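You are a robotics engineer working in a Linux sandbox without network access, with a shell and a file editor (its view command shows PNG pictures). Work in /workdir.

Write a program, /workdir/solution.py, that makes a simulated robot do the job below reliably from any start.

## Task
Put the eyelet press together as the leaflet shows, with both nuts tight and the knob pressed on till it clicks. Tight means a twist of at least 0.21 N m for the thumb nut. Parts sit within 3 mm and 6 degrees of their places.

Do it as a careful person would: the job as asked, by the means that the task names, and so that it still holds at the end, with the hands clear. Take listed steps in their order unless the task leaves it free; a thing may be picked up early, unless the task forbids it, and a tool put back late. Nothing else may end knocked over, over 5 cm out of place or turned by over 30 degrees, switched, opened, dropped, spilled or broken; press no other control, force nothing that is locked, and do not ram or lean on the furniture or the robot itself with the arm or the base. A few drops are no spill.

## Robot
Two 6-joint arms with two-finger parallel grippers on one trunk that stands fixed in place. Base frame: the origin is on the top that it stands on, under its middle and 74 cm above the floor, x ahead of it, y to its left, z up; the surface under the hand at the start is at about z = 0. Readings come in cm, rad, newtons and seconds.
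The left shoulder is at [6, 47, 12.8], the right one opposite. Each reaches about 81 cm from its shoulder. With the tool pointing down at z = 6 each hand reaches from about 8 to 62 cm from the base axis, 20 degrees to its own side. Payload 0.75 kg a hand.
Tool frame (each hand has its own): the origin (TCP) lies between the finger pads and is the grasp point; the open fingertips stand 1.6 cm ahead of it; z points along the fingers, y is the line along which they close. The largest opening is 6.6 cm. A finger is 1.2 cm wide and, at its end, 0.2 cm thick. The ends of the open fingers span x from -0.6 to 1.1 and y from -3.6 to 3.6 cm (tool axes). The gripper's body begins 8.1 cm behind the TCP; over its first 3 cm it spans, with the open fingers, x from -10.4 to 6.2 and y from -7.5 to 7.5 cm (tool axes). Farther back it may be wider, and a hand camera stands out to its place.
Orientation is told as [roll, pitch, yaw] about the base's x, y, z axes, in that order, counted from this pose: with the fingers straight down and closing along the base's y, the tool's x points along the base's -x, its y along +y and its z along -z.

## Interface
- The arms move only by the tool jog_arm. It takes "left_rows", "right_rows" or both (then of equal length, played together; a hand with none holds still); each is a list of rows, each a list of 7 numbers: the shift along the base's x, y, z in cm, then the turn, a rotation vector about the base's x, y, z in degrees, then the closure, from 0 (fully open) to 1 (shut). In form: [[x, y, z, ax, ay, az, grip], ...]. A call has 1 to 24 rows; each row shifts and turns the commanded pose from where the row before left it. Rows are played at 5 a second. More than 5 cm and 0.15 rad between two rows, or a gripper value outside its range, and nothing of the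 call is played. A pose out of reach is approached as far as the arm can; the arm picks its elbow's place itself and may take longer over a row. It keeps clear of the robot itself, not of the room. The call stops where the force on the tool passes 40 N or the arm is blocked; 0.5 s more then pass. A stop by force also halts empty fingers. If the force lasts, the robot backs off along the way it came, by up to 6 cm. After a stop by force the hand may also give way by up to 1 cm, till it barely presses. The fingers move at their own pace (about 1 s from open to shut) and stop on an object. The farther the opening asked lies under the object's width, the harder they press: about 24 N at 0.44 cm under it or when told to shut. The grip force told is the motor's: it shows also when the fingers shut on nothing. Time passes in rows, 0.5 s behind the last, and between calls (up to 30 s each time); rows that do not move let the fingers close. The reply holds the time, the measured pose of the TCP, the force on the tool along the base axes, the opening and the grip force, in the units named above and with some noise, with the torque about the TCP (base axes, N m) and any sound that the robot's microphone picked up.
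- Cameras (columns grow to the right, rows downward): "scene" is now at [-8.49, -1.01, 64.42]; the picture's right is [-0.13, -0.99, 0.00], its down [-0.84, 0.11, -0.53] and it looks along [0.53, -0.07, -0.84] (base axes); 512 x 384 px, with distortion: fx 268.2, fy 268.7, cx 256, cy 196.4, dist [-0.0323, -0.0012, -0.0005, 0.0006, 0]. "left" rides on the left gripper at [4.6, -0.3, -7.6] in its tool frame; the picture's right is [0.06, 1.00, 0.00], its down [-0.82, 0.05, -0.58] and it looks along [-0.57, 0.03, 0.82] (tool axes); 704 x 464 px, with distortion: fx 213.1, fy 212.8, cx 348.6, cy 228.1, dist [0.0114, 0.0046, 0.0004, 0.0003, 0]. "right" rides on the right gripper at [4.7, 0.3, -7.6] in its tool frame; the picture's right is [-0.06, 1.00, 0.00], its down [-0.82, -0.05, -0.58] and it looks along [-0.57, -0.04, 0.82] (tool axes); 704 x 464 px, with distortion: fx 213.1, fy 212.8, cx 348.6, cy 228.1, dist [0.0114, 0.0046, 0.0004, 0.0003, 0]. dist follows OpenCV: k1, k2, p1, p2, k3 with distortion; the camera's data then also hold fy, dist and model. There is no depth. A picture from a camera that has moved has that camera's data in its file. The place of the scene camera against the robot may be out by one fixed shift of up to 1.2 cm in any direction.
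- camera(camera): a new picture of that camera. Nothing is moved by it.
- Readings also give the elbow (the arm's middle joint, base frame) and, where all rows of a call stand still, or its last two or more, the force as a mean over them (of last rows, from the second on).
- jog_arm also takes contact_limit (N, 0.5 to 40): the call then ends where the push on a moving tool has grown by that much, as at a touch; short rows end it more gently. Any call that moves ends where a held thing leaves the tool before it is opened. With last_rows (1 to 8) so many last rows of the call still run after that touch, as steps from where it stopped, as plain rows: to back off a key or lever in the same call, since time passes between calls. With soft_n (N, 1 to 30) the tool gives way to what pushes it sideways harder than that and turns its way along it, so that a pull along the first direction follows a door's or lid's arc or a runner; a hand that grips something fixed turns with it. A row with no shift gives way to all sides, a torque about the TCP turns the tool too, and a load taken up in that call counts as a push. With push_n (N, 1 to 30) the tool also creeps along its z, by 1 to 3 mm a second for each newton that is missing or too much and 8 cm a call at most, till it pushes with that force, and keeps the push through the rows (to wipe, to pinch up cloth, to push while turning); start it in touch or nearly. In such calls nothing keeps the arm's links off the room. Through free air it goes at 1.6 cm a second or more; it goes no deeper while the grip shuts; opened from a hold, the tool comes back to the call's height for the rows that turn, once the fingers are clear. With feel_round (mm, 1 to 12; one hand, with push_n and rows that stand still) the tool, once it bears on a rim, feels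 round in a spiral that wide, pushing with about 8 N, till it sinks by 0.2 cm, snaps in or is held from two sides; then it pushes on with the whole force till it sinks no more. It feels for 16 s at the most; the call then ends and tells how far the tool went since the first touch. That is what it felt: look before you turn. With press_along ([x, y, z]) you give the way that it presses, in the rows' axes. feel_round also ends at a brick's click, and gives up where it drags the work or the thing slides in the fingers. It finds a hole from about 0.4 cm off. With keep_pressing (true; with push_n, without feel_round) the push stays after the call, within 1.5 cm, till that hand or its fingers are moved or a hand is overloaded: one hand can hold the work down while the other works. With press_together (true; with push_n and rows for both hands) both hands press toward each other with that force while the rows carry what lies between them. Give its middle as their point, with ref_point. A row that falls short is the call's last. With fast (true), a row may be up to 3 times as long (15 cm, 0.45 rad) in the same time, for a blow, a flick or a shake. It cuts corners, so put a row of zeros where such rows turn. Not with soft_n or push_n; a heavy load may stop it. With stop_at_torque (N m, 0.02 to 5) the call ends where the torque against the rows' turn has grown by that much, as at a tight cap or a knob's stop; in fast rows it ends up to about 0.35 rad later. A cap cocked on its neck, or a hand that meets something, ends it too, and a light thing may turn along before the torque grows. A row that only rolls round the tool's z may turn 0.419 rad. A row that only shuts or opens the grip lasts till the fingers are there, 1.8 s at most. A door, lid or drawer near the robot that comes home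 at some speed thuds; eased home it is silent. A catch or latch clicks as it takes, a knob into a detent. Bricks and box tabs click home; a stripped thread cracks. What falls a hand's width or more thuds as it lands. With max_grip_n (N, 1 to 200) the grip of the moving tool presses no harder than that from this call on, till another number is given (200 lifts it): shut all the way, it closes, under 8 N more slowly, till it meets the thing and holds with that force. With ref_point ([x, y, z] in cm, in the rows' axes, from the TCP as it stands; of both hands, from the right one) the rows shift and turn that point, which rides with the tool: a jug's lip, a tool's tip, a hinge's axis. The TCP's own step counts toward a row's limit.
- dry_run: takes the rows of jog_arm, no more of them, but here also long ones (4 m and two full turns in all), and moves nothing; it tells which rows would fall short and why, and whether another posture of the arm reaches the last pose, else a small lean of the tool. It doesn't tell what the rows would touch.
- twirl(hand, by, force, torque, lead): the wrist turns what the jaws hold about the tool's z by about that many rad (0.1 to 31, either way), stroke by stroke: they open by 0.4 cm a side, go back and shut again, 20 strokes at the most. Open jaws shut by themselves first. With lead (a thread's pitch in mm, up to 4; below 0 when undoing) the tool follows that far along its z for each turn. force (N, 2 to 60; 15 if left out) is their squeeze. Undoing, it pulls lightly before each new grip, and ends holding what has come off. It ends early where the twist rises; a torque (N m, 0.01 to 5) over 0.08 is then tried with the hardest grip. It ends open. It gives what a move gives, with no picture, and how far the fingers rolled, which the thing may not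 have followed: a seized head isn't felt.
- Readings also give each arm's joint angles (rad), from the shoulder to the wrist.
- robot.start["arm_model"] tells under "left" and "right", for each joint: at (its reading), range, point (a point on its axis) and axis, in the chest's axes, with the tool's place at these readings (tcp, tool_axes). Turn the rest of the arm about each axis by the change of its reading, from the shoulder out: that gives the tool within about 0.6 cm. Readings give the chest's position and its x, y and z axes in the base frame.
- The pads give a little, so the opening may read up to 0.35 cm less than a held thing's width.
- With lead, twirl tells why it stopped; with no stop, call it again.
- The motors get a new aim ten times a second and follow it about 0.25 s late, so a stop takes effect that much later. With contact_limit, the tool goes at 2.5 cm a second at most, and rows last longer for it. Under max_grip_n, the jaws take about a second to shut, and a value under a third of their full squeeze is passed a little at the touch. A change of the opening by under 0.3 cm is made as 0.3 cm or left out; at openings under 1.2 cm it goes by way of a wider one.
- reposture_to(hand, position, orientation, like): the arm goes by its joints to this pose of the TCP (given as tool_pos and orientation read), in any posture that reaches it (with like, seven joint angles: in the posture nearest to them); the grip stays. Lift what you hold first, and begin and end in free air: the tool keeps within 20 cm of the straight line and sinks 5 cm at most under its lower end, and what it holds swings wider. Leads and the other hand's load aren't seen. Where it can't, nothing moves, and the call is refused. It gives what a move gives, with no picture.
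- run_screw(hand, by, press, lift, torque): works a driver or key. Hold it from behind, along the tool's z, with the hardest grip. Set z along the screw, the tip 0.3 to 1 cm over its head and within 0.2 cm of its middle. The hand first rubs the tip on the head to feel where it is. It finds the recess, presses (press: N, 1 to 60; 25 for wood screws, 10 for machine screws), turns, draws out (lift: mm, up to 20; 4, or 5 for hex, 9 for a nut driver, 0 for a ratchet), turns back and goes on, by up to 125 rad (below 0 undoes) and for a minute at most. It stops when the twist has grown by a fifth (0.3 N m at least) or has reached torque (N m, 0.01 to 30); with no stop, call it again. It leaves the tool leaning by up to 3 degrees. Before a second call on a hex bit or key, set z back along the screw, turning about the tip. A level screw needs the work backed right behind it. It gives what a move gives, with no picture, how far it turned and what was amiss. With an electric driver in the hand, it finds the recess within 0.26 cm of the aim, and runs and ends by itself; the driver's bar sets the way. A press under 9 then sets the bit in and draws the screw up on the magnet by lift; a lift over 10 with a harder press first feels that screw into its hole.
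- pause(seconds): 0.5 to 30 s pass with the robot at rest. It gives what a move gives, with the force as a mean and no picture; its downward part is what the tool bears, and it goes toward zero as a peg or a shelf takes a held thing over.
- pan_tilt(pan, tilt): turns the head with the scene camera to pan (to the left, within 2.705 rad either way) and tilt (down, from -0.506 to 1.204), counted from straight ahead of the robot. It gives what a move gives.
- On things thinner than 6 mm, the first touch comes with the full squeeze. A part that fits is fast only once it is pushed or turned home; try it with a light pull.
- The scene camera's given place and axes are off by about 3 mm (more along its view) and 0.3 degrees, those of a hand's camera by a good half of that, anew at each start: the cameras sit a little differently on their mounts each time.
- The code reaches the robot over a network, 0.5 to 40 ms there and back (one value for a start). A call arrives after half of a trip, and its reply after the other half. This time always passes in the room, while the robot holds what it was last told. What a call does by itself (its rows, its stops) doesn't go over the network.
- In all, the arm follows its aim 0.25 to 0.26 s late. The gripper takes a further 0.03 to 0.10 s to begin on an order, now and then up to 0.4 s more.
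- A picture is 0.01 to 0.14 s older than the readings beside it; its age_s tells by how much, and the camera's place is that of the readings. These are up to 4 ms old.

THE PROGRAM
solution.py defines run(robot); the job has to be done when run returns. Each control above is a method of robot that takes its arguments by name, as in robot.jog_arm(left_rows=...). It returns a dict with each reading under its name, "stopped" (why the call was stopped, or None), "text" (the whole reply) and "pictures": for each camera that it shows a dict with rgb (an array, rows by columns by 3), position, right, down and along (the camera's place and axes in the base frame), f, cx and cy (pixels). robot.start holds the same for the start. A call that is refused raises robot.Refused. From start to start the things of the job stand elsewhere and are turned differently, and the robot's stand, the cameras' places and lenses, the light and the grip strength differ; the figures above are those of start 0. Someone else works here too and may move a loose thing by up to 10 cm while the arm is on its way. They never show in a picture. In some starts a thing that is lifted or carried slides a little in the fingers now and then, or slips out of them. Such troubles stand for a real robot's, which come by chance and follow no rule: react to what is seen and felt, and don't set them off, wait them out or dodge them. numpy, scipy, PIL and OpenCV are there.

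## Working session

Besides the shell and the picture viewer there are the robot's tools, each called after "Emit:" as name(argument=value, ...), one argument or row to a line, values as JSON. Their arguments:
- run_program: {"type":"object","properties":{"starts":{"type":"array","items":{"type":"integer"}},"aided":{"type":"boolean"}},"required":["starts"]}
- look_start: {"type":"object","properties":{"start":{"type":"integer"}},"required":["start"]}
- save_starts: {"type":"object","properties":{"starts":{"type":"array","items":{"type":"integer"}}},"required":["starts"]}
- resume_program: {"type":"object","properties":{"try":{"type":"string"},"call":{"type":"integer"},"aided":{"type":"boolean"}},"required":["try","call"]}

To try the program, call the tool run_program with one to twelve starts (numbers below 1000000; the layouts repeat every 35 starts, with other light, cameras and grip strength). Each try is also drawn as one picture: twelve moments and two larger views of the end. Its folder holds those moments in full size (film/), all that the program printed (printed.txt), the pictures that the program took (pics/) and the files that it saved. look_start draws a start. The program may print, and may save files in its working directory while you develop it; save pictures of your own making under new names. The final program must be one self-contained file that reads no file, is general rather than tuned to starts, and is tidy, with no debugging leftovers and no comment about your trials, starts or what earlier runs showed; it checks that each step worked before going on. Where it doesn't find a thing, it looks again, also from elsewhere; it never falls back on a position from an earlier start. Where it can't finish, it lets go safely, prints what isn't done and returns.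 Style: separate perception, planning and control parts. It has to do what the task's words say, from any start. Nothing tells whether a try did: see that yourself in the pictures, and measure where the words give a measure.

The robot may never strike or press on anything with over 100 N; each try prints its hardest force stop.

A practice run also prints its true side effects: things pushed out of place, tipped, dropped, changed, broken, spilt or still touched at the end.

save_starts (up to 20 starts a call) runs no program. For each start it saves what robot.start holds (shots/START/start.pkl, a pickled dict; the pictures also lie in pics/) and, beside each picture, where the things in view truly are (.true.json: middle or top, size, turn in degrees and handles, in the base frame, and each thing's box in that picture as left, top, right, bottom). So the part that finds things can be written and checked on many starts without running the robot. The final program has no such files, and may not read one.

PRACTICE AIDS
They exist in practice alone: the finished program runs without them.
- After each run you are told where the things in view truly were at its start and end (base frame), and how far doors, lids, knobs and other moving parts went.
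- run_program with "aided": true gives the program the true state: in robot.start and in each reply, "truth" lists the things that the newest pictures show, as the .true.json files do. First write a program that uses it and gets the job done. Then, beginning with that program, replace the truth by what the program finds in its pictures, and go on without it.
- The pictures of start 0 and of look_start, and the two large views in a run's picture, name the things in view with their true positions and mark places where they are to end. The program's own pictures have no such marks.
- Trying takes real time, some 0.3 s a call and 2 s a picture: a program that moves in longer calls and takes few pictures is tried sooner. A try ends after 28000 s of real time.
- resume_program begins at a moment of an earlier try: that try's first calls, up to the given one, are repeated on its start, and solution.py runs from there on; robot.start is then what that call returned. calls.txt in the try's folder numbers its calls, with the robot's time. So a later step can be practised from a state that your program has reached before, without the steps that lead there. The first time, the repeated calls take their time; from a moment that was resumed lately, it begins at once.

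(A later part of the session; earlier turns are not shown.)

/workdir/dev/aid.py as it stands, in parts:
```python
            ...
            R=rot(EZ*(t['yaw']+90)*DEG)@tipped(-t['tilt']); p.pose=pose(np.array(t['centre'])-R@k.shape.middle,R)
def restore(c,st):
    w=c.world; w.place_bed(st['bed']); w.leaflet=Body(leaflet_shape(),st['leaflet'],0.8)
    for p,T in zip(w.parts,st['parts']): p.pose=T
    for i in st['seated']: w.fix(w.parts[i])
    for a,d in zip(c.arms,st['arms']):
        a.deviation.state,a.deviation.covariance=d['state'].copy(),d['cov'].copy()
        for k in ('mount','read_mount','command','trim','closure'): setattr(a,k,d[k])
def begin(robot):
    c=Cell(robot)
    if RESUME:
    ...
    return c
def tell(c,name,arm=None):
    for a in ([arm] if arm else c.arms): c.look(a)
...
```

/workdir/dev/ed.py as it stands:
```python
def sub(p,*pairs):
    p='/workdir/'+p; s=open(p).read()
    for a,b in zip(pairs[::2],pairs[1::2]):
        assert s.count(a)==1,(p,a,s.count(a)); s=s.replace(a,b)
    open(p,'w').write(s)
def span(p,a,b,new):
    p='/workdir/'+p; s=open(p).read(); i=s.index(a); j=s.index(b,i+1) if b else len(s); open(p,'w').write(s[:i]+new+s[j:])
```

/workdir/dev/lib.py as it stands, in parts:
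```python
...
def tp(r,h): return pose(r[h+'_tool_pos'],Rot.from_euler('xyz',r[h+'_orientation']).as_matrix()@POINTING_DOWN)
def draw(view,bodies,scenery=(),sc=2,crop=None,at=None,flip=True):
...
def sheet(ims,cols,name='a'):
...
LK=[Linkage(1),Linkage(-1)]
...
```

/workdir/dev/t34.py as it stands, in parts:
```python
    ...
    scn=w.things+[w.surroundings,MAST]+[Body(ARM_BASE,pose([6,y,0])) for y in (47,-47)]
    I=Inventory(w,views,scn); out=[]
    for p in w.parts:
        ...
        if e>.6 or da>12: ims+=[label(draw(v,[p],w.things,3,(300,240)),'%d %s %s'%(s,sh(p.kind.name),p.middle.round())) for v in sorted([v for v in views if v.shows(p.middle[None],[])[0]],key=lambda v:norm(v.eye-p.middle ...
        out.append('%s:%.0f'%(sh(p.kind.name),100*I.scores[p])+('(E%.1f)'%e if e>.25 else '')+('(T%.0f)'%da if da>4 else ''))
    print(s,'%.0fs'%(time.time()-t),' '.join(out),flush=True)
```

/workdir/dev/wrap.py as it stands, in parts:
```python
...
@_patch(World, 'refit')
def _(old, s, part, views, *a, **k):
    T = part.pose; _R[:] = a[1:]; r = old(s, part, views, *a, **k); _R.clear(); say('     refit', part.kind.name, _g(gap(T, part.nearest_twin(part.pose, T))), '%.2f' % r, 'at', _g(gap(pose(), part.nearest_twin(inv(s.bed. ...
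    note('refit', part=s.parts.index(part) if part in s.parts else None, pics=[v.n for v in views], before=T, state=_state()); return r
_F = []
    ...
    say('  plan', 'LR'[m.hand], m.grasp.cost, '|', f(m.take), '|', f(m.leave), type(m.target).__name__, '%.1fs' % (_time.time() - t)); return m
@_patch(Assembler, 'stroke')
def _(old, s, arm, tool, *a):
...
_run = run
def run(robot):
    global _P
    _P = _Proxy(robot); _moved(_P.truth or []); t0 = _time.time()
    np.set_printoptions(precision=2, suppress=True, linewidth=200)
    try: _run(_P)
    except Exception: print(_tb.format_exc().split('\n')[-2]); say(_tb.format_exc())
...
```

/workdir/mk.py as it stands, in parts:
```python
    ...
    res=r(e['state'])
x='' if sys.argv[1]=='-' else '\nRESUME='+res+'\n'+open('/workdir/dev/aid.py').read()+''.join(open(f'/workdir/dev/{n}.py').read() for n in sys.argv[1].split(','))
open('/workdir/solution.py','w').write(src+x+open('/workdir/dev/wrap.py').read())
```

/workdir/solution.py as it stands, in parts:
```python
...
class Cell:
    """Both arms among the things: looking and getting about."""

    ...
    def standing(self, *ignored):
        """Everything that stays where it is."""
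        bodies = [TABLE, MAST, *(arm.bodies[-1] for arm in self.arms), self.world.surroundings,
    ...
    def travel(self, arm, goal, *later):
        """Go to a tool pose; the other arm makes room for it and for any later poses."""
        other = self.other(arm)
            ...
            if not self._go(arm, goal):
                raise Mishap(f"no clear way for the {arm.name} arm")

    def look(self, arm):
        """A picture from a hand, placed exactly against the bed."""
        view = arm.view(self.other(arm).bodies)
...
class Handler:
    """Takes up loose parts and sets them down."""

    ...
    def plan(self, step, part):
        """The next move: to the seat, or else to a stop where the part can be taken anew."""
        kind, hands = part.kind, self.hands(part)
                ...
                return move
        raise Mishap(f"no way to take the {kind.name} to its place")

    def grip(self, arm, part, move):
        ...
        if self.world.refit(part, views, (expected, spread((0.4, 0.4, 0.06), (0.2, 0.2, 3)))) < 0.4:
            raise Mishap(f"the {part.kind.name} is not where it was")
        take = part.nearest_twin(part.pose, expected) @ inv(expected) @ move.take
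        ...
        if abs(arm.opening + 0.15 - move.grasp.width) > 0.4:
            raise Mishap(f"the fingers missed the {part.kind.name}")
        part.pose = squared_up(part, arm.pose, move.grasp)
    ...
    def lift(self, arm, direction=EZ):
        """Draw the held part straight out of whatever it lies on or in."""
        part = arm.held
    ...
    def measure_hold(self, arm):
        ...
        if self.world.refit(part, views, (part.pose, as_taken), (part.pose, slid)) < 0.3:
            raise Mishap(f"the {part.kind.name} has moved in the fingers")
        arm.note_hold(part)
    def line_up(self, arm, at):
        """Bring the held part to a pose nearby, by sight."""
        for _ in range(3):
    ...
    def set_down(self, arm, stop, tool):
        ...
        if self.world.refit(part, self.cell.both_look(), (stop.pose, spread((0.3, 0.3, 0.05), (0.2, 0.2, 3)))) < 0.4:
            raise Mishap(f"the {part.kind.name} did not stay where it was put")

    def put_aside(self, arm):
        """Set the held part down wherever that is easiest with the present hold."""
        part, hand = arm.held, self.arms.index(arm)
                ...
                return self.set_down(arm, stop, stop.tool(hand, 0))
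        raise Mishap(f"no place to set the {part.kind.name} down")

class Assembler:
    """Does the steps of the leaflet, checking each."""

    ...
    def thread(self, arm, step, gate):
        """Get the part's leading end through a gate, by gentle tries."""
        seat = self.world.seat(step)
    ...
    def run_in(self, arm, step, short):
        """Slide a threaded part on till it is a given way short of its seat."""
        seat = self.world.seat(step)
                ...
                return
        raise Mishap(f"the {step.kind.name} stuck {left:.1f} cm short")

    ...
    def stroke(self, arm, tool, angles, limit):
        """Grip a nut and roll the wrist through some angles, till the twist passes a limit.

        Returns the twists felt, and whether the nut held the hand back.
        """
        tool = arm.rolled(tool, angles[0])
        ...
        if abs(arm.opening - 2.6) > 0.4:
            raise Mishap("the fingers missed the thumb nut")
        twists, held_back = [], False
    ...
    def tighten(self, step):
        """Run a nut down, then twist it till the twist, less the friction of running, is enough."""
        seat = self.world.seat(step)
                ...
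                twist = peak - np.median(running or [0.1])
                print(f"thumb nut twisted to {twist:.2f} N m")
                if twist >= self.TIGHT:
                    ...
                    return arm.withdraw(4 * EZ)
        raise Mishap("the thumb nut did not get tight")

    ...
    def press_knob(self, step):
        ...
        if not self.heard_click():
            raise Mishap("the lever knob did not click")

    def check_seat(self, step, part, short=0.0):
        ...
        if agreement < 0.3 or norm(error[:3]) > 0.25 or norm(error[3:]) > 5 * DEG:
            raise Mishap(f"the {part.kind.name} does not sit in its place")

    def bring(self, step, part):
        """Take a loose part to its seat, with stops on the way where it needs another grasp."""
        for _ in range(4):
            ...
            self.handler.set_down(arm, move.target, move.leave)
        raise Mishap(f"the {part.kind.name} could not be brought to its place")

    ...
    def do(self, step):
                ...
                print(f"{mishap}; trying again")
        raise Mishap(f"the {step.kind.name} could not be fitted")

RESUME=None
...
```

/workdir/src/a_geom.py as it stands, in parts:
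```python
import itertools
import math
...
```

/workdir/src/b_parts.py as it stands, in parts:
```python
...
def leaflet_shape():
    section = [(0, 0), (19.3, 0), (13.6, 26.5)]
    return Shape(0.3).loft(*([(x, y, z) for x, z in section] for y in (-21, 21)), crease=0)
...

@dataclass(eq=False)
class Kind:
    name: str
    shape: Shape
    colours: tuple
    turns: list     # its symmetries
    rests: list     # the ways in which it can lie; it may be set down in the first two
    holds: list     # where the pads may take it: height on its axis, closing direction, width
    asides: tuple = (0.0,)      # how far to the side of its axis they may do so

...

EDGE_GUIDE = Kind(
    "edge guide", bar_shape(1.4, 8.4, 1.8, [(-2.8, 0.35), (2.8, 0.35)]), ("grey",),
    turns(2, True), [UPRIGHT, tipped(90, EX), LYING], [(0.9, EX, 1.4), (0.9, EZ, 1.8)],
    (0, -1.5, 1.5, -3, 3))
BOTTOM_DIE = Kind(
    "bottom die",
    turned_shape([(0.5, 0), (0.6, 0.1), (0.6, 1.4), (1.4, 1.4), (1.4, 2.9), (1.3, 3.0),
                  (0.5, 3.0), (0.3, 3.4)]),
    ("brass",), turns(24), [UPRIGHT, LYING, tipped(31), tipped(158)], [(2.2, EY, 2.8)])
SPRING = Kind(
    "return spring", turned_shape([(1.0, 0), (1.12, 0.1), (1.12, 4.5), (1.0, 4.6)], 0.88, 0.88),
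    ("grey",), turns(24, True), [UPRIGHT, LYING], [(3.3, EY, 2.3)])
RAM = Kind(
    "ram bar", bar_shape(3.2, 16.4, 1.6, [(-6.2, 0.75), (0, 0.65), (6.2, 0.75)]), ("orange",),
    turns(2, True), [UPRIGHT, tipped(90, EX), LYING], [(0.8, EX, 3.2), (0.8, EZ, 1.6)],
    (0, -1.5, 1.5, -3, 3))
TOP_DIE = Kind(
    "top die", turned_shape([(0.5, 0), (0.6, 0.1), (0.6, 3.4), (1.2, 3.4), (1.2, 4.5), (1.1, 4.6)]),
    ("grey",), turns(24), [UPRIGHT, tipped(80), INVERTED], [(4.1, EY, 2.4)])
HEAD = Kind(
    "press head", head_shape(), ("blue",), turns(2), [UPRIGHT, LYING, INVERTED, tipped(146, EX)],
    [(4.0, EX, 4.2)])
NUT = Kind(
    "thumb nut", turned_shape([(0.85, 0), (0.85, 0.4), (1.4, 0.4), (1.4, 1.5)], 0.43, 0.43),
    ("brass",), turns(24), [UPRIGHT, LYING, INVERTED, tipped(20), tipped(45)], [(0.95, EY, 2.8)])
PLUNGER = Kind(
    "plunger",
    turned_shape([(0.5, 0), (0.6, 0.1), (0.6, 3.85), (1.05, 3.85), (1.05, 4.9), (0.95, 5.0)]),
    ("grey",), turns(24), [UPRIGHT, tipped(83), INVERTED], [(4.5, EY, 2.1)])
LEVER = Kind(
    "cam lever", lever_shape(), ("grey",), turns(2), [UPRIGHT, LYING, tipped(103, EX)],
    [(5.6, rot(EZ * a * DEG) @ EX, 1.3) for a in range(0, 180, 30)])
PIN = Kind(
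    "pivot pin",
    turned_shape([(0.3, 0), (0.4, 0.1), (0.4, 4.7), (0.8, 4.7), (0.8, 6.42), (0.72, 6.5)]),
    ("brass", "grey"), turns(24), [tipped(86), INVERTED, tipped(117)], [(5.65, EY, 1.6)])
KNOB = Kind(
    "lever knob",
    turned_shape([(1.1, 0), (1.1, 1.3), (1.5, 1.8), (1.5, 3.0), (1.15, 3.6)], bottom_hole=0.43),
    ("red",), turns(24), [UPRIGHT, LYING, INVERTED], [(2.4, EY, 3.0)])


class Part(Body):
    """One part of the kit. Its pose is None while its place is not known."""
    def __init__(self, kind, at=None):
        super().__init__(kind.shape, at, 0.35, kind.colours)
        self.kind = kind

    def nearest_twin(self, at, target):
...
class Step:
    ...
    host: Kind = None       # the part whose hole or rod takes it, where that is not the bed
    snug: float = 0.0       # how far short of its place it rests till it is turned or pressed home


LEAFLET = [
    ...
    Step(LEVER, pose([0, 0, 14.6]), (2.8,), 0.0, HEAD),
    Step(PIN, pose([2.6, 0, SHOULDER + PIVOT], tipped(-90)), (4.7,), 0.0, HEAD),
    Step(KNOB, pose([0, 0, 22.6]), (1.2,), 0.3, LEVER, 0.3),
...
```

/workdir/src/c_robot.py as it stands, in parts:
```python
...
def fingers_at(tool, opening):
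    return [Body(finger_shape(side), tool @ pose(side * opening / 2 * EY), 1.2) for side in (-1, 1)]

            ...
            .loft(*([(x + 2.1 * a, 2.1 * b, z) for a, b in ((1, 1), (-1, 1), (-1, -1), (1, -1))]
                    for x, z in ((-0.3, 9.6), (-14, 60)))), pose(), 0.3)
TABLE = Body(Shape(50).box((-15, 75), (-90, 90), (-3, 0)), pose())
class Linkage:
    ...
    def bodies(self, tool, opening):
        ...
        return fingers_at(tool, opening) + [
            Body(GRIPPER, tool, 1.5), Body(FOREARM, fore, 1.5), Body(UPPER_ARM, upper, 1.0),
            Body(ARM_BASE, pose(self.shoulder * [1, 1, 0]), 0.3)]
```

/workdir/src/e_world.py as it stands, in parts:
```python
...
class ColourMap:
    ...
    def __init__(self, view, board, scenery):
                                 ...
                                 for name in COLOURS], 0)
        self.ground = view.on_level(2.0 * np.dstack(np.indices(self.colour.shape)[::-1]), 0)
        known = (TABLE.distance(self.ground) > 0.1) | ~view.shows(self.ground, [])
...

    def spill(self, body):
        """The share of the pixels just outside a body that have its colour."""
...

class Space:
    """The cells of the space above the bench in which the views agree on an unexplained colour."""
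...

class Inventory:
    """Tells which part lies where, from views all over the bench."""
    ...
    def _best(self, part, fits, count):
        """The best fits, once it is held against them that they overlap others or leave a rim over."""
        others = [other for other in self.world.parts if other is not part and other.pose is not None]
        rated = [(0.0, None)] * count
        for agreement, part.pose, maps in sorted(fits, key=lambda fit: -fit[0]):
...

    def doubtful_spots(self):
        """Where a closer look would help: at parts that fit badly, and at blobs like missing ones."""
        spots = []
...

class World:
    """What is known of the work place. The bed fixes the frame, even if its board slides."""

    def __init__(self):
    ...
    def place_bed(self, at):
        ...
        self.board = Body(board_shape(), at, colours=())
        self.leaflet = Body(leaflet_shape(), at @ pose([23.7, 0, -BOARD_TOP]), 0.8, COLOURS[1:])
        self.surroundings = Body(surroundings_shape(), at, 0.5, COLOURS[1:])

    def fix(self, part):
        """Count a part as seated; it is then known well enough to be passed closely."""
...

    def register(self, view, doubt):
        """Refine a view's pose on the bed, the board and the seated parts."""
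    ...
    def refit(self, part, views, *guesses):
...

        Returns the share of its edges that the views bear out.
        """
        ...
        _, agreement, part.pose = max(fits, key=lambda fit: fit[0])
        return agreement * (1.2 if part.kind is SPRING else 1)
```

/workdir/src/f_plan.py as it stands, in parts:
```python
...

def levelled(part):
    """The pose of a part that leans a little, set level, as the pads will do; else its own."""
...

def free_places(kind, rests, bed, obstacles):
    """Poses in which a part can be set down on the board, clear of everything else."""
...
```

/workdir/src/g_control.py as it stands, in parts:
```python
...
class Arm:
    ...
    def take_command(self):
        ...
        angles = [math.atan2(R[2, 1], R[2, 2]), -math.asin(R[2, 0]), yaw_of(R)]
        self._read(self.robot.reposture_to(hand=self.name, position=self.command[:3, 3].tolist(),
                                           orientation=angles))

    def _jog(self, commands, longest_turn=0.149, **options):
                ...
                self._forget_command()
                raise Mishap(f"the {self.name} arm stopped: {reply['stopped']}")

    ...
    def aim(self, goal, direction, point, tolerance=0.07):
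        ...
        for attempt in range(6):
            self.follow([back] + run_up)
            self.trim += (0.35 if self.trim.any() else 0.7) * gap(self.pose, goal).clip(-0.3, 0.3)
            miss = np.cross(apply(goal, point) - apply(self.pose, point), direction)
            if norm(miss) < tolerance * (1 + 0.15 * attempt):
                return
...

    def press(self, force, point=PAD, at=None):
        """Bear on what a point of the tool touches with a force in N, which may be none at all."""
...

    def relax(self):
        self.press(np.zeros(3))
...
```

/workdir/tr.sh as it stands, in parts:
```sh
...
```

```bash
cd /workdir && python3 - <<'E'
exec(open('dev/ed.py').read())
sub('src/e_world.py','''        others = [other for other in self.world.parts if other is not part and other.pose is not None]
''','''        others = {*self.fixed, *self.world.things} - {part, self.world.board}
''','''    def fix(self, part):''','''    def _move_bed(self, view, at):
        """Stand the bed level at a pose, taking along a view that has been placed against it."""
        at = pose([*at[:2, 3], BOARD_TOP], rot(yaw_of(at) * EZ))
        view.pose = at @ inv(self.bed.pose) @ view.pose
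        self.place_bed(at)

    def locate_bed(self, view):
        """Find bed and leaflet in an overview; the mast's foot tells where the camera truly is."""
        red, green, blue = np.moveaxis(view.image + 5, 2, 0)
        fits = []
        for ratio in (1.3, 1.15, 1.0):
            mask = np.uint8((blue > 1.17 * ratio * red) & (blue > ratio * green))
            _, _, stats, middles = cv2.connectedComponentsWithStats(mask)
            for middle in middles[stats[:, cv2.CC_STAT_AREA] > 300]:
                bed = Body(bed_shape(), pose(view.on_level(middle, BOARD_TOP + BED_TOP)[0] - BED_TOP * EZ))
                fit = Alignment(bed, [view], [bed], [], spread((1.5, 1.5, 0.6), (0.3, 0.3, 5)))
                fits.append((fit.search().refine().agreement, bed.pose))
        agreement, at = max(fits, key=lambda fit: fit[0], default=(0, None))
        if agreement < 0.5:
            return False
        self.place_bed(at)
        self.register(view, spread_in(at, view.pose, 0.3, (0.3, 0.3, 1)))
        self._move_bed(view, camera_pose(view.picture) @ inv(view.pose) @ at)
        mast = Body(MAST.shape, pose())
        Alignment(mast, [view], [mast], [], spread((0.8, 0.8, 0.05), 0.1), 1.5).search().refine()
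        self._move_bed(view, inv(mast.pose) @ self.bed.pose)
        Alignment(self.leaflet, [view], [self.leaflet], [], spread((1, 4, 0.05), (0.1, 0.1, 2))).search().refine()
        return True

    def fix(self, part):''')
span('src/e_world.py','\n    def doubtful_spots(self):','\n\nclass World','')
sub('src/c_robot.py','for x, z in ((-0.3, 9.6), (-14, 60)))), pose(), 0.3)','for x, z in ((-0.3, 9.6), (-14, 60))), weight=0), pose(), 0.3)')
E
cat > dev/t37.py <<'E'
exec(open('/workdir/dev/lib.py').read())
E=[]; ims=[]
for s in range(35):
    st=pickle.load(open(f'shots/{s}/start.pkl','rb')); p=st['pictures']['scene']; th=json.load(open(f'shots/{s}/pics/000_scene.true.json'))['things']; bd=[t for t in th if t['name']=='bottom die'][0]
    bl=[b for i,h in enumerate(('left','right')) for b in LK[i].bodies(tp(st,h),6.6)]
    v=View(p,camera_pose(p),pose(),bl); w=World(); ok=w.locate_bed(v)
    if not ok: print(s,'FAIL'); continue
    E.append([*(w.bed.pose[:2,3]-np.array(bd['centre'][:2])+[3,16]),yaw_of(w.bed.pose)/DEG,bd['yaw'],*(inv(w.bed.pose)@w.leaflet.pose)[:2,3],yaw_of(w.leaflet.pose)/DEG,np.divide(*Outline(v,[MAST],[]).support()),np.divide(*Outline(v,[w.bed],[]).support()),np.divide(*Outline(v,[w.leaflet],[]).support())])
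    if s in(4,31): ims+=[draw(v,[MAST],[],5,(400,400),np.array([0,0,3.])),draw(v,[w.leaflet,w.bed,w.board],[],2,(500,400))]
E=np.array(E); print(E.mean(0),E.std(0),E.min(0),E.max(0),sep='\n'); sheet(ims,2)
E
python3 dev/t37.py
```

```text
[ -0.07  -0.01   0.08 -90.    24.63   0.16   1.07   0.8    0.87   0.77]
[0.09 0.1  0.2  0.   0.42 1.92 1.41 0.04 0.02 0.12]
[ -0.27  -0.24  -0.35 -90.    23.87  -3.95  -2.04   0.72   0.81   0.53]
[  0.37   0.17   0.46 -90.    25.6    6.78   3.81   0.89   0.92   0.96]
```

View /workdir/view/a.png

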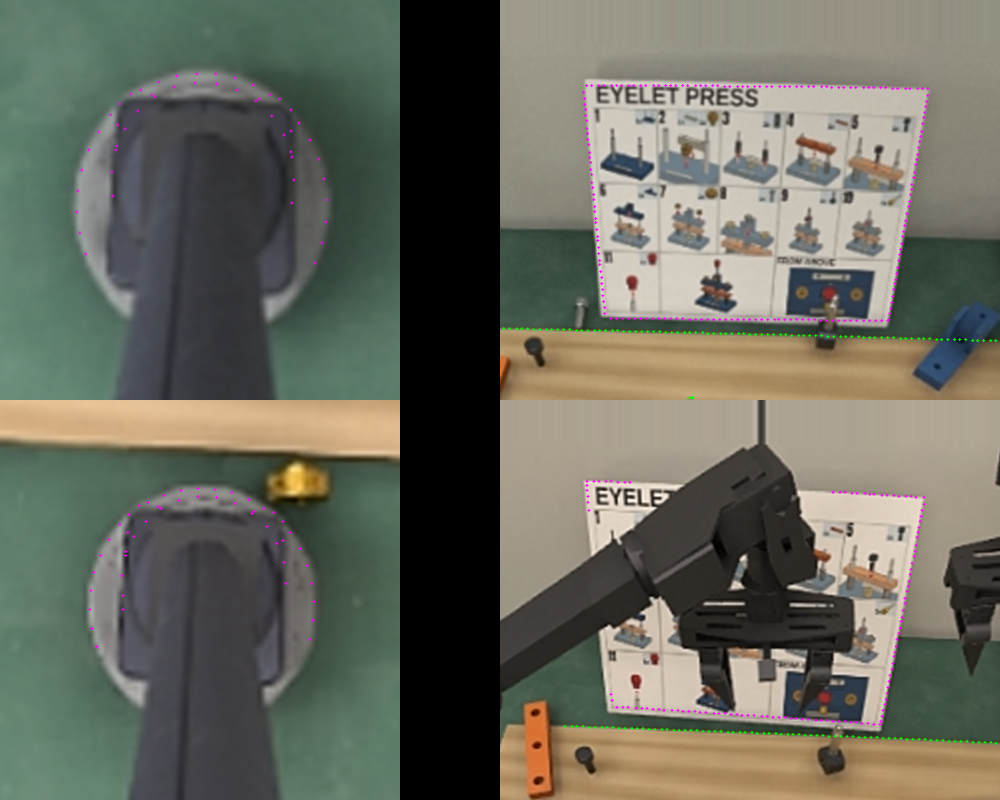

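```bash
cd /workdir && python3 - <<'E'
exec(open('/workdir/dev/lib.py').read())
for s in (0,4,9,13,31):
    th=json.load(open(f'shots/{s}/pics/000_scene.true.json'))['things']; bd=[t for t in th if t['name']=='bottom die'][0]['centre']
    print([(t['name'],np.array(t.get('centre') or t['top'])-[bd[0]-3,bd[1]-16,0],t['size'],t['yaw'],t['tilt']) for t in th if 'leaflet' in t['name']])
P=[]
for s in range(35):
    st=pickle.load(open(f'shots/{s}/start.pkl','rb')); P.append(np.r_[st['left_tool_pos'],st['right_tool_pos'],st['left_orientation'],st['right_orientation']])
P=np.array(P); print(P.min(0),P.max(0),sep='\n'); print(P[(P[:,1]<35)|(P[:,4]>-35)][:,:6].round())
res={}
for d in SURVEYS[:6]:
    s,B,sc,views,truth=survey_set(d); w=World(); w.place_bed(B); v=View(sc,camera_pose(sc),pose(),[]); f=w.register(v,spread(.7,.3)); views.append(v)
    for xt,zt,hw in ((13.6,26.5,21),(14,27,21),(14.4,26.5,21),(14.4,27,21),(14,27.5,21),(14.4,27.5,21),(14,27,21.3),(13.6,27,21)):
        L=Body(Shape(0.3).loft(*([(x,y,z) for x,z in [(0,0),(19.3,0),(xt,zt)]] for y in (-hw,hw)),crease=0),w.leaflet.pose)
        Alignment(L,views[-1:],[L],[],spread((.3,4,.05),(.1,.1,2))).search(); f=Alignment(L,views,[L],[w.board,w.bed],spread((.5,.5,.05),(.1,.1,1))).search().refine()
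        res.setdefault((xt,zt,hw),[]).append((f.agreement,(inv(B)@L.pose)[0,3]))
for k,v in res.items(): print(k,*np.array(v).T)
E
```

```text
[]
[]
[('press leaflet', array([34.1, -1.3, 13.3]), [42.0, 19.3, 26.5], -89.0, 0)]
[]
[('press leaflet', array([33.6,  1.7, 13.3]), [42.0, 19.3, 26.5], -92.0, 0)]
[ 27.97  -0.12  20.21  26.69 -46.94  21.9    0.     0.01  -0.01  -0.02   0.01  -0.  ]
[ 39.6   47.13  29.27  41.54 -15.25  33.67   0.02   0.02   0.01   0.     0.02   0.01]
[[ 29.   3.  26.  31. -28.  34.]
 [ 29.  -0.  22.  37. -42.  30.]
 [ 35.   7.  23.  30. -18.  28.]
 [ 29.  -0.  23.  39. -45.  27.]
 [ 29.   1.  23.  35. -30.  29.]
 [ 34.   9.  23.  32. -15.  23.]
 [ 29.   2.  23.  34. -24.  23.]
 [ 29.   5.  27.  30. -19.  26.]
 [ 34.   8.  23.  31. -18.  27.]
 [ 35.   5.  23.  31. -17.  23.]
 [ 35.   5.  23.  38. -27.  23.]
 [ 29.   1.  23.  39. -31.  25.]
 [ 29.   2.  23.  33. -35.  29.]
 [ 34.   9.  23.  29. -20.  31.]
 [ 34.  10.  23.  34. -24.  27.]
 [ 34.   8.  23.  34. -24.  25.]
 [ 35.   4.  23.  39. -47.  22.]
 [ 29.   1.  23.  42. -36.  23.]
 [ 35.   4.  23.  29. -20.  31.]
 [ 29.   1.  23.  32. -31.  28.]
 [ 29.   2.  23.  32. -27.  26.]
 [ 35.   5.  23.  29. -21.  30.]
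 [ 35.   6.  23.  31. -28.  31.]
 [ 35.   4.  23.  34. -31.  28.]
 [ 29.   1.  23.  28. -21.  29.]
 [ 35.   5.  23.  31. -17.  23.]
 [ 28.   7.  28.  30. -19.  25.]]
(13.6, 26.5, 21) [0.72 0.67 0.73 0.68 0.7  0.7 ] [24.82 24.28 24.27 24.02 23.59 23.72]
(14, 27, 21) [0.65 0.64 0.67 0.67 0.64 0.65] [24.83 24.28 24.29 24.   23.61 23.75]
(14.4, 26.5, 21) [0.79 0.76 0.79 0.76 0.8  0.81] [24.79 24.24 24.26 23.96 23.56 23.68]
(14.4, 27, 21) [0.69 0.67 0.69 0.7  0.69 0.69] [24.83 24.29 24.29 23.98 23.61 23.74]
(14, 27.5, 21) [0.62 0.6  0.62 0.63 0.6  0.62] [24.87 24.3  24.31 24.02 23.65 23.76]
(14.4, 27.5, 21) [0.66 0.63 0.65 0.66 0.65 0.65] [24.85 24.32 24.31 24.01 23.64 23.77]
(14, 27, 21.3) [0.58 0.59 0.58 0.62 0.54 0.61] [24.96 24.34 24.31 24.06 23.7  23.92]
(13.6, 27, 21) [0.67 0.63 0.67 0.69 0.63 0.65] [24.82 24.25 24.24 23.96 23.59 23.72]
```

```bash
cd /workdir && grep -h "   >" runs/031*/trace.txt | sed 's/^[0-9]* *//; s/[0-9.]\+/N/g' | sort | uniq -c | sort -rn | cut -c1-260 | head -20; grep -n -B6 -A8 "would meet" runs/031_start34/trace.txt | cut -c1-200 | head -50
```

```text
     15 > jog_arm stopped in row N (right hand): the held thing left the tool; the commanded pose is now the measured one
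      3 > jog_arm heard: snap
      2 > jog_arm stopped in row N (left hand): the held thing left the tool; the commanded pose is now the measured one
      1 > jog_arm right hand out of reach, approached as far as the arm can: row N (row N: the arm would meet the other arm; short by N cm and N rad)
113-86       register [ -0.6   0.4   0.6 mm  0.2 -0.0  0.1] 0.75 313
114-86      refit bottom die [ -0.1   0.1  -0.1 mm  0.0  0.0  0.0] 0.55 at [ 29.9 160.1  25.9 mm  0.0  0.0  0.0] [86]
115-87        follow right 4 [ -0.1  -0.7   0.5 mm -0.1  0.2  0.2]
116-88        follow right 6 [  0.5  -0.1   0.6 mm  0.1  0.0 -0.4]
117-88     aim 7,0,5 | 0.1 0.0 -0.4 F -1.0 -5.1 0.2
118-89        follow right 2 [ -0.8   0.5   4.2 mm  0.4 -0.4  0.2]
119:90    > jog_arm right hand out of reach, approached as far as the arm can: row 2 (row 2: the arm would meet the other arm; short by 0.6 cm and 0.0 rad)
120-90        follow right 2 [ -2.8  -2.6   9.7 mm  0.0 -0.1 -0.0]
121-90     slide 7,16,145 1,7,119 | 0.2 -0.3 0.0 F -2.6 -4.3 -0.2
122-91     opening right 0.00 -> 0.00
123-91 !! MISHAP the fingers missed the bottom die
124-93     opening right 0.85 -> 0.80
125-94        follow right 6 [ -3.6  -3.4   7.4 mm -0.3  0.4 -0.1]
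126-96        follow right 18 [  1.6   0.2  -1.1 mm -0.4 -0.1 -0.3]
127-98       register [  0.1  -0.1   0.0 mm  0.0 -0.0  0.0] 0.81 788
```

```bash
cd /workdir && python3 - <<'E'
exec(open('/workdir/dev/lib.py').read())
rows=[]
for d in sorted(glob.glob('runs/031*')):
    log=load(d[5:]); 
    for e in log:
        if e['call']=='jog_arm':
            r=e['r']; A,B=(LK[i].bodies(tp(r,h),r[h+'_opening']) for i,h in enumerate(('left','right')))
            if norm(A[2].middle-B[2].middle)<35:
                D=np.array([[min(a.distance(b.skeleton).min(),b.distance(a.skeleton).min()) for b in B[:4]] for a in A[:4]]); rows.append((D.min(),d[-7:],e['n'],np.unravel_index(D.argmin(),D.shape),'meet' in r['text']))
seen=set()
for r in sorted(rows):
    if (r[1],r[2]//15) not in seen or r[4]:
        seen.add((r[1],r[2]//15)); print('%.1f'%r[0],r[1],r[2],*r[3],r[4])
        if len(seen)>14: break
print([r for r in rows if r[4]])
E
```

```text
0.4 start14 155 2 0 False
0.6 start34 90 2 3 True
0.7 start34 89 2 3 False
1.0 _start1 119 2 1 False
1.0 _start1 124 2 1 False
1.0 start14 145 2 1 False
1.1 start14 132 2 2 False
1.2 _start7 600 2 2 False
1.2 _start7 599 2 2 False
1.3 start17 147 0 2 False
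1.6 _start7 186 2 2 False
1.7 _start1 99 2 1 False
1.7 start14 647 2 2 False
1.8 start26 474 0 2 False
1.8 _start7 336 2 2 False
[(np.float64(0.5964677557403046), 'start34', 90, (np.int64(2), np.int64(3)), True)]
```

```bash
cd /workdir && for s in 2 5 7 9 12 14 17 34; do echo "== $s"; W=130 ./tr.sh 031_start$s | sed -n '/STEP 11/,/STEP 12/p' | grep "plan\|MISHAP\|slide [^|]* [^|]* [^|]* |\|TRUTH" | head -7; W=130 ./tr.sh 031_start$s | sed -n '/STEP 11/,/STEP 12/p' | grep -B1 "stuck\|STEP 12" | grep -v "stuck\|STEP\|^--" | head -2; done
```

```text
== 2
615 plan R 0.0 | [ 30.7 -23.7 2.6] lean 36 az -6 q5 -65 | [25.6 1.7 17.8] lean 18 az 55 q5 -108 Seat 0.9s
640 slide 5,-1,340 1,4,256 2,-1,190 4,7,127 -1,17,126 | 0.1 -0.0 0.6 F -6.1 -6.6 -0.2
646 slide -38,13,54 -36,16,19 -34,16,19 | -0.1 1.3 0.2 F -3.0 -3.6 -0.8
650 refit pivot pin [ 0.7 -1.3 3.8 mm 0.0 -1.4 -0.2] 0.75 at [ 25.8 -0.1 161.6 mm 0.5 -90.3 0.0] [649, 650]
== 5
542 plan R 0.0 | [ 30.7 -23.7 2.6] lean 36 az -5 q5 -66 | [25.5 1.8 17.8] lean 18 az 55 q5 -108 Seat 1.3s
572 slide 7,-9,373 4,-6,300 1,-8,223 6,-4,147 0,0,118 | -0.2 0.4 0.0 F -4.5 -8.0 -0.5
577 !! MISHAP the pivot pin stuck 1.2 cm short
579 !! MISHAP the right arm stopped: stopped in row 9 (right hand): the held thing left the tool; the commanded pose is now the me
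588 plan L 0.0 | [24.7 1.9 18.1] lean 16 az 3 q5 -78 | [25.8 2. 17.9] lean 20 az -0 q5 -76 Seat 0.6s
598 !! MISHAP the left arm stopped: stopped in row 9 (left hand): the held thing left the tool; the commanded pose is now the meas
598 !! MISHAP the pivot pin could not be fitted
577 slide -19,7,119 | -0.1 1.2 0.6 F -6.3 -9.4 -1.5
== 7
618 plan R 0.0 | [ 30.7 -28.7 2.6] lean 35 az -6 q5 -67 | [25.7 -3. 17.9] lean 10 az 1 q5 -110 Seat 1.5s
637 slide 2,0,336 -0,-1,249 7,0,162 5,9,129 | 0.0 0.2 0.0 F -4.3 -7.9 -1.5
643 !! MISHAP the pivot pin stuck 0.4 cm short
645 !! MISHAP the right arm stopped: stopped in row 9 (right hand): the held thing left the tool; the commanded pose is now the me
654 plan R 0.0 | [25.8 -3.1 17.9] lean 20 az -1 q5 77 | [25.9 -3.1 17.9] lean 20 az 0 q5 76 Seat 1.1s
663 !! MISHAP the right arm stopped: stopped in row 10 (right hand): the held thing left the tool; the commanded pose is now the m
663 !! MISHAP the pivot pin could not be fitted
643 slide -5,3,47 -7,6,39 | -0.2 0.6 -0.0 F -3.8 -6.4 -2.8
== 9
596 plan R 0.0 | [ 30.7 -23.7 2.6] lean 36 az -5 q5 -66 | [25.6 1.8 17.8] lean 18 az 55 q5 -108 Seat 0.9s
670 !! MISHAP the pivot pin would not go in
683 TRUTH pivot pin [21.1, -29.0, 3.2] -> [20.5, -29.6, 1.6] 85 136.0
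693 plan R 0.5 | [ 22.4 -27.7 3.1] lean 5 az -134 q5 3 | [25.6 1.7 18.2] lean 18 az 55 q5 -108 Seat 0.4s
716 slide 7,-16,335 7,-14,254 5,-13,170 11,-14,84 7,-7,13 4,-4,13 | 0.0 0.0 0.2 F -4.5 -8.3 -1.0
720 refit pivot pin [ 0.3 0.4 -0.3 mm 0.0 -0.1 -0.1] 0.77 at [ 26.3 0.1 161.3 mm 0.3 -90.2 0.0] [719, 720]
== 12
545 plan R 0.0 | [ 30.7 -23.7 2.6] lean 36 az -5 q5 -66 | [25.6 1.7 17.8] lean 18 az 56 q5 -108 Seat 1.3s
575 slide 1,0,352 -3,4,279 -5,3,207 -4,4,132 -7,11,130 | -0.3 0.6 0.1 F -6.1 -10.6 -0.8
580 !! MISHAP the pivot pin stuck 1.1 cm short
582 !! MISHAP the right arm stopped: stopped in row 10 (right hand): the held thing left the tool; the commanded pose is now the m
591 plan L 0.0 | [24.8 2. 18.1] lean 16 az 0 q5 -75 | [25.9 1.9 17.9] lean 20 az -0 q5 -76 Seat 0.5s
600 !! MISHAP the left arm stopped: stopped in row 9 (left hand): the held thing left the tool; the commanded pose is now the meas
600 !! MISHAP the pivot pin could not be fitted
580 slide -8,11,113 | -0.3 1.0 0.6 F -7.2 -12.2 0.5
== 14
531 plan R 0.0 | [ 30.8 -23.9 2.6] lean 37 az -2 q5 -65 | [25.5 1.7 17.8] lean 18 az 56 q5 -108 Seat 0.9s
595 !! MISHAP the pivot pin would not go in
617 plan R 0.5 | [ 32.9 -18.1 3.1] lean 5 az -134 q5 1 | [25.4 1.6 18.2] lean 18 az 56 q5 -108 Seat 0.4s
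640 slide 2,-2,355 3,2,274 3,5,194 5,4,117 3,6,43 -0,7,42 | -0.2 0.5 0.2 F -6.0 -8.1 0.6
645 !! MISHAP the pivot pin stuck 0.4 cm short
647 !! MISHAP the right arm stopped: stopped in row 9 (right hand): the held thing left the tool; the commanded pose is now the me
647 !! MISHAP the pivot pin could not be fitted
645 slide 1,13,39 | -0.4 0.8 0.4 F -4.7 -7.2 2.0
== 17
583 plan R 0.0 | [ 30.7 -28.7 2.6] lean 36 az -5 q5 -65 | [25.5 -3.1 17.9] lean 10 az 1 q5 -109 Seat 1.1s
614 slide 2,-5,354 -2,-7,275 2,-12,197 -2,-9,126 -5,4,118 | -0.1 0.3 0.4 F -5.5 -6.6 0.5
619 !! MISHAP the pivot pin stuck 1.1 cm short
621 !! MISHAP the right arm stopped: stopped in row 9 (right hand): the held thing left the tool; the commanded pose is now the me
630 plan R 0.0 | [24.8 -3.1 18.1] lean 16 az 0 q5 75 | [25.8 -3.1 17.9] lean 20 az 0 q5 76 Seat 0.4s
638 slide 8,-1,93 8,-5,11 8,-5,-3 | -0.1 -0.0 -0.5 F -0.7 0.3 1.3
640 !! MISHAP the right arm stopped: stopped in row 7 (right hand): the held thing left the tool; the commanded pose is now the me
619 slide -12,15,114 | -0.1 0.9 0.4 F -6.7 -7.8 0.0
== 34
632 plan R 0.5 | [ 30.4 -33.3 3. ] lean 37 az -30 q5 -77 | [25.5 -8. 18.3] lean 10 az -0 q5 -111 Seat 1.0s
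656 slide -0,2,349 -4,-4,278 -0,-2,204 -1,-7,127 -6,3,126 | -0.6 0.6 0.8 F -5.9 -7.4 -1.1
659 slide -10,2,66 -8,4,20 -8,4,19 | -0.3 0.3 0.5 F -3.6 -3.8 -0.9
663 refit pivot pin [ 0.9 -0.0 0.5 mm -0.0 -0.1 -0.4] 0.74 at [ 25.2 0.1 160.9 mm -0.1 -89.8 0.0] [662, 663]
```

```bash
cd /workdir && cp -r src /tmp/src_031 && python3 - <<'E'
exec(open('dev/ed.py').read())
# ---- parts
sub('src/b_parts.py','(13.6, 26.5)','(14.5, 26.5)',
'''    colours: tuple
    turns: list ''','''    looks: Looks
    turns: list ''',
'''@dataclass(eq=False)
class Kind:''','''@dataclass
class Looks:
    colours: tuple
    clarity: float                  # the share of its edges that pictures show as a rule
    brightness: tuple = (0, 999)


@dataclass(eq=False)
class Kind:''')
span('src/b_parts.py','EDGE_GUIDE = Kind(','class Part(Body)','''EDGE_GUIDE = Kind(
    "edge guide", bar_shape(1.4, 8.4, 1.8, [(-2.8, 0.35), (2.8, 0.35)]),
    Looks(("grey",), 0.88, (130, 999)), turns(2, True), [UPRIGHT, tipped(90, EX), LYING],
    [(0.9, EX, 1.4), (0.9, EZ, 1.8)], (0, -1.5, 1.5, -3, 3))
BOTTOM_DIE = Kind(
    "bottom die",
    turned_shape([(0.5, 0), (0.6, 0.1), (0.6, 1.4), (1.4, 1.4), (1.4, 2.9), (1.3, 3.0),
                  (0.5, 3.0), (0.3, 3.4)]),
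    Looks(("brass",), 0.75), turns(24), [UPRIGHT, LYING, tipped(31), tipped(158)], [(2.2, EY, 2.8)])
SPRING = Kind(
    "return spring", turned_shape([(1.0, 0), (1.12, 0.1), (1.12, 4.5), (1.0, 4.6)], 0.88, 0.88),
    Looks(("grey",), 0.57), turns(24, True), [UPRIGHT, LYING], [(3.3, EY, 2.3)])
RAM = Kind(
    "ram bar", bar_shape(3.2, 16.4, 1.6, [(-6.2, 0.75), (0, 0.65), (6.2, 0.75)]),
    Looks(("orange",), 0.9), turns(2, True), [UPRIGHT, tipped(90, EX), LYING],
    [(0.8, EX, 3.2), (0.8, EZ, 1.6)], (0, -1.5, 1.5, -3, 3))
TOP_DIE = Kind(
    "top die", turned_shape([(0.5, 0), (0.6, 0.1), (0.6, 3.4), (1.2, 3.4), (1.2, 4.5), (1.1, 4.6)]),
    Looks(("grey",), 0.75, (0, 135)), turns(24), [UPRIGHT, tipped(80), INVERTED], [(4.1, EY, 2.4)])
HEAD = Kind(
    "press head", head_shape(),
    Looks(("blue",), 0.76), turns(2), [UPRIGHT, LYING, INVERTED, tipped(146, EX)], [(4.0, EX, 4.2)])
NUT = Kind(
    "thumb nut", turned_shape([(0.85, 0), (0.85, 0.4), (1.4, 0.4), (1.4, 1.5)], 0.43, 0.43),
    Looks(("brass",), 0.82), turns(24), [UPRIGHT, LYING, INVERTED, tipped(20), tipped(45)],
    [(0.95, EY, 2.8)])
PLUNGER = Kind(
    "plunger",
    turned_shape([(0.5, 0), (0.6, 0.1), (0.6, 3.85), (1.05, 3.85), (1.05, 4.9), (0.95, 5.0)]),
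    Looks(("grey",), 0.68, (100, 999)), turns(24), [UPRIGHT, tipped(83), INVERTED],
    [(4.5, EY, 2.1)])
LEVER = Kind(
    "cam lever", lever_shape(),
    Looks(("grey",), 0.75), turns(2), [UPRIGHT, LYING, tipped(103, EX)],
    [(5.6, rot(EZ * a * DEG) @ EX, 1.3) for a in range(0, 180, 30)])
PIN = Kind(
    "pivot pin",
    turned_shape([(0.3, 0), (0.4, 0.1), (0.4, 4.7), (0.8, 4.7), (0.8, 6.42), (0.72, 6.5)]),
    Looks(("brass", "grey"), 0.74), turns(24), [tipped(86), INVERTED, tipped(117)],
    [(5.65, EY, 1.6)])
KNOB = Kind(
    "lever knob",
    turned_shape([(1.1, 0), (1.1, 1.3), (1.5, 1.8), (1.5, 3.0), (1.15, 3.6)], bottom_hole=0.43),
    Looks(("red",), 0.76), turns(24), [UPRIGHT, LYING, INVERTED], [(2.4, EY, 3.0)])


''')
sub('src/b_parts.py','''        super().__init__(kind.shape, at, 0.35, kind.colours)
        self.kind = kind
''','''        super().__init__(kind.shape, at, 0.35, kind.looks.colours)
        self.kind = kind
        self.tilt_doubt = 0.35      # degrees
        self.setbacks = 0

    @property
    def likeness_needed(self):
        """How well pictures have to bear the part out; less so once it has been looked for anew."""
        return 0.72 - 0.05 * min(self.setbacks, 3)
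''','''    snug: float = 0.0       # how far short of its place it rests till it is turned or pressed home
''','''    snug: float = 0.0       # how far short of its place it rests till it is turned or pressed home
    push: float = 0.0       # the force in N with which it may be worked in
''','(4.7,), 0.0, HEAD),','(4.7,), 0.0, HEAD, push=5),')
# ---- robot
sub('src/c_robot.py','opening / 2 * EY), 1.2)','opening / 2 * EY), 2.2)','Body(GRIPPER, tool, 1.5), Body(FOREARM, fore, 1.5), Body(UPPER_ARM, upper, 1.0)','Body(GRIPPER, tool, 2.5), Body(FOREARM, fore, 3.0), Body(UPPER_ARM, upper, 2.0)')
# ---- world
sub('src/e_world.py','''        self.ground = view''','''        self.brightness = rgb[..., 1]
        self.ground = view''')
span('src/e_world.py','    def spill(self, body):','class Space','''    def compare(self, body):
        """The share of the pixels just outside a body that have its colour, and its brightness."""
        inside, coloured = self._covered(body, 0.1), self._coloured_like(body) & ~self.explained
        rim = self._covered(body, 0.45) & ~inside
        return (rim & coloured).sum() / (rim.sum() + 1), self.brightness[inside & coloured]


''')
span('src/e_world.py','class Inventory','class World','''def levelled(part, rests, degrees):
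    """The pose of a part that is within so many degrees of a way of resting, set true; else its own."""
    up = part.pose[2, :3]
    level = max((rest[2] @ turn for rest in rests for turn in part.kind.turns), key=lambda way: way @ up)
    turn = swing(level, up) if angle_between(level, up) < degrees * DEG else np.eye(3)
    return part.pose @ pose(part.shape.middle - turn @ part.shape.middle, turn)


def guess(part, at, shift, turn):
    """A pose with its covariance, for a part that may shift, and turn about its middle."""
    return at, spread_in(pose(apply(at, part.shape.middle)), at, shift, turn)


class Inventory:
    """Tells which part lies where, from views all over the bench."""

    SURE, LIKELY = 0.85, 0.62
    # Each kind comes before those that could be mistaken for a piece of it.
    ORDER = [HEAD, RAM, KNOB, EDGE_GUIDE, LEVER, BOTTOM_DIE, PIN, NUT, TOP_DIE, SPRING, PLUNGER]

    def __init__(self, world, views, fixed):
        self.world, self.fixed = world, fixed
        self.maps = [ColourMap(view, world.board, fixed) for view in views]
        self.space = Space(self.maps, world.board, fixed)

    def place_parts(self):
        loose = sorted(self.world.loose, key=lambda part: self.ORDER.index(part.kind))
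        earlier = [(part.kind, part.pose) for part in loose if part.pose is not None]
        for part in loose:
            part.pose = None
        for effort, needed in ((1, self.SURE), (3, self.LIKELY)):
            for part in loose:
                if part.pose is None:
                    self._find(part, [at for kind, at in earlier if kind is part.kind], effort, needed)

    def _fit(self, part, at, shift, turn):
        middle = apply(at, part.shape.middle)
        maps = sorted(self.maps, key=lambda each: norm(each.view.eye - middle))
        maps = list(itertools.islice((m for m in maps if m.view.shows(middle[None], [])[0]), 4))
        views = [each.view for each in maps]
        return self.world.refit(part, views, guess(part, at, shift, turn)), part.pose, maps

    def _flaws(self, part, maps):
        """What tells against a fit: it overlaps other things, leaves a rim over, or has the wrong shade."""
        filling = apply(part.pose, part.kind.filling)
        others = {*self.fixed, *self.world.things} - {part, self.world.board}
        overlap = sum((other.distance(filling) < 0).mean() for other in others)
        spills, shades = zip(*(each.compare(part) for each in maps))
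        low, high = part.kind.looks.brightness
        shades = np.concatenate(shades)
        wrong_shade = ((shades > low) & (shades < high)).sum() <= len(shades) / 2
        return overlap + 1.3 * np.mean(spills) + 0.2 * wrong_shade

    def _best(self, part, fits, count):
        rated = [(0.0, None)] * count
        for likeness, part.pose, maps in sorted(fits, key=lambda fit: -fit[0]):
            if likeness > rated[-1][0]:
                rated.append((likeness - self._flaws(part, maps), part.pose))
                rated = sorted(rated, key=lambda fit: -fit[0])[:count]
        return [fit for fit in rated if fit[0] > 0]

    def _search(self, part, guesses):
        best = self._best(part, [self._fit(part, at, (0.4, 0.4, 0.3), (3, 3, 10)) for at in guesses], 4)
        best += self._best(part, [self._fit(part, at, 0.2, 6) for _, at in best], 1)
        return max(best, key=lambda fit: fit[0], default=(0, None))

    def _find(self, part, earlier, effort, needed):
        score, at = self._search(part, earlier)
        if score < 0.95:
            fresh = [at for blob in self.space.blobs(part.colours)
                     for at in self.space.placements(part.kind, blob, effort)]
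            score, at = self._search(part, earlier + fresh)
        part.pose = at if score > needed else None
        if score > needed:
            self._settle(part)
            self.space.remove(part, 0.6)
            for each in self.maps:
                each.explain(part)

    def _settle(self, part):
        """Take a part to rest in one of its usual ways, unless the views tell otherwise."""
        likeness, free, _ = self._fit(part, part.pose, 0.1, 2)
        at = levelled(part, part.kind.rests[:3], 9)
        if not np.allclose(at, free):
            low = apply(at, part.shape.corners)[:, 2].min()
            floor = next((z for z in (0, BOARD_TOP) if abs(z - low) < 0.3), low)
            at = shifted(at, (floor - low) * EZ)
            if self._fit(part, at, (0.2, 0.2, 0.03), (0.1, 0.1, 4))[0] > likeness - 0.08:
                part.tilt_doubt = 0.35
                return
        part.pose, part.tilt_doubt = free, 2.0


''')
sub('src/e_world.py','''        Alignment(self.leaflet, [view], [self.leaflet], [], spread((1, 4, 0.05), (0.1, 0.1, 2))).search().refine()
        return True
''','''        self.fit_leaflet([view], 4)
        return True

    def fit_leaflet(self, views, aside):
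        doubt = spread((0.5, aside, 0.05), (0.1, 0.1, 2))
        Alignment(self.leaflet, views, [self.leaflet], self.fixture, doubt).search().refine()
''','pose([23.7, 0, -BOARD_TOP])','pose([24.1, 0, -BOARD_TOP])',
'''        Returns the share of its edges that the views bear out.''','''        Returns its likeness: about 1 where the views bear out as many of its edges as they usually do.''',
'agreement * (1.2 if part.kind is SPRING else 1)','agreement / part.kind.looks.clarity')
span('src/f_plan.py','def levelled(part):','def free_places','')
# ---- control
sub('src/g_control.py','''            self.follow([back] + run_up)
''','''            self.follow([back] + run_up)
            if norm(gap(self.pose, goal)[:3]) > 0.7:
                raise Mishap(f"something is in the way of the {self.name} hand")
''','''        self._read(self.robot.reposture_to(hand=self.name, position=self.command[:3, 3].tolist(),
                                           orientation=angles))
''','''        with contextlib.suppress(self.robot.Refused):
            self._read(self.robot.reposture_to(
                hand=self.name, position=self.command[:3, 3].tolist(), orientation=angles))
''','''                raise Mishap(f"the {self.name} arm stopped: {reply['stopped']}")''','''                raise Mishap(reply["stopped"])''')
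span('src/g_control.py','    def press(self, force','    def relax','''    def _bearing(self, force, point, q):
        """The command under which a point of the tool bears on what it touches with a force in N."""
        torques = np.r_[force, np.cross(self.pose[:3, :3] @ point, force)] @ self.linkage.jacobian(q)
        return self.linkage.tool(q + self.linkage.slack(q).mean(0) + self.linkage.SOFTNESS * torques)

    def press(self, force, point=PAD, at=None):
        command = self._bearing(force, point, self.q if at is None else self.deviation.joints_for(at))
        self._jog([between(self.command, command, share) for share in (0.25, 0.5, 0.75, 1)])

    def work_in(self, force, lean, point):
        """Push with a force while leaning to all sides in turn with another."""
        sides = swing(EZ, force) @ np.array(turns(8)) @ EX
        self._jog([self._bearing(each, point, self.q)
                   for each in (0.7 * force, force, force, *(force + lean * sides), force)])
        self.relax()

''')
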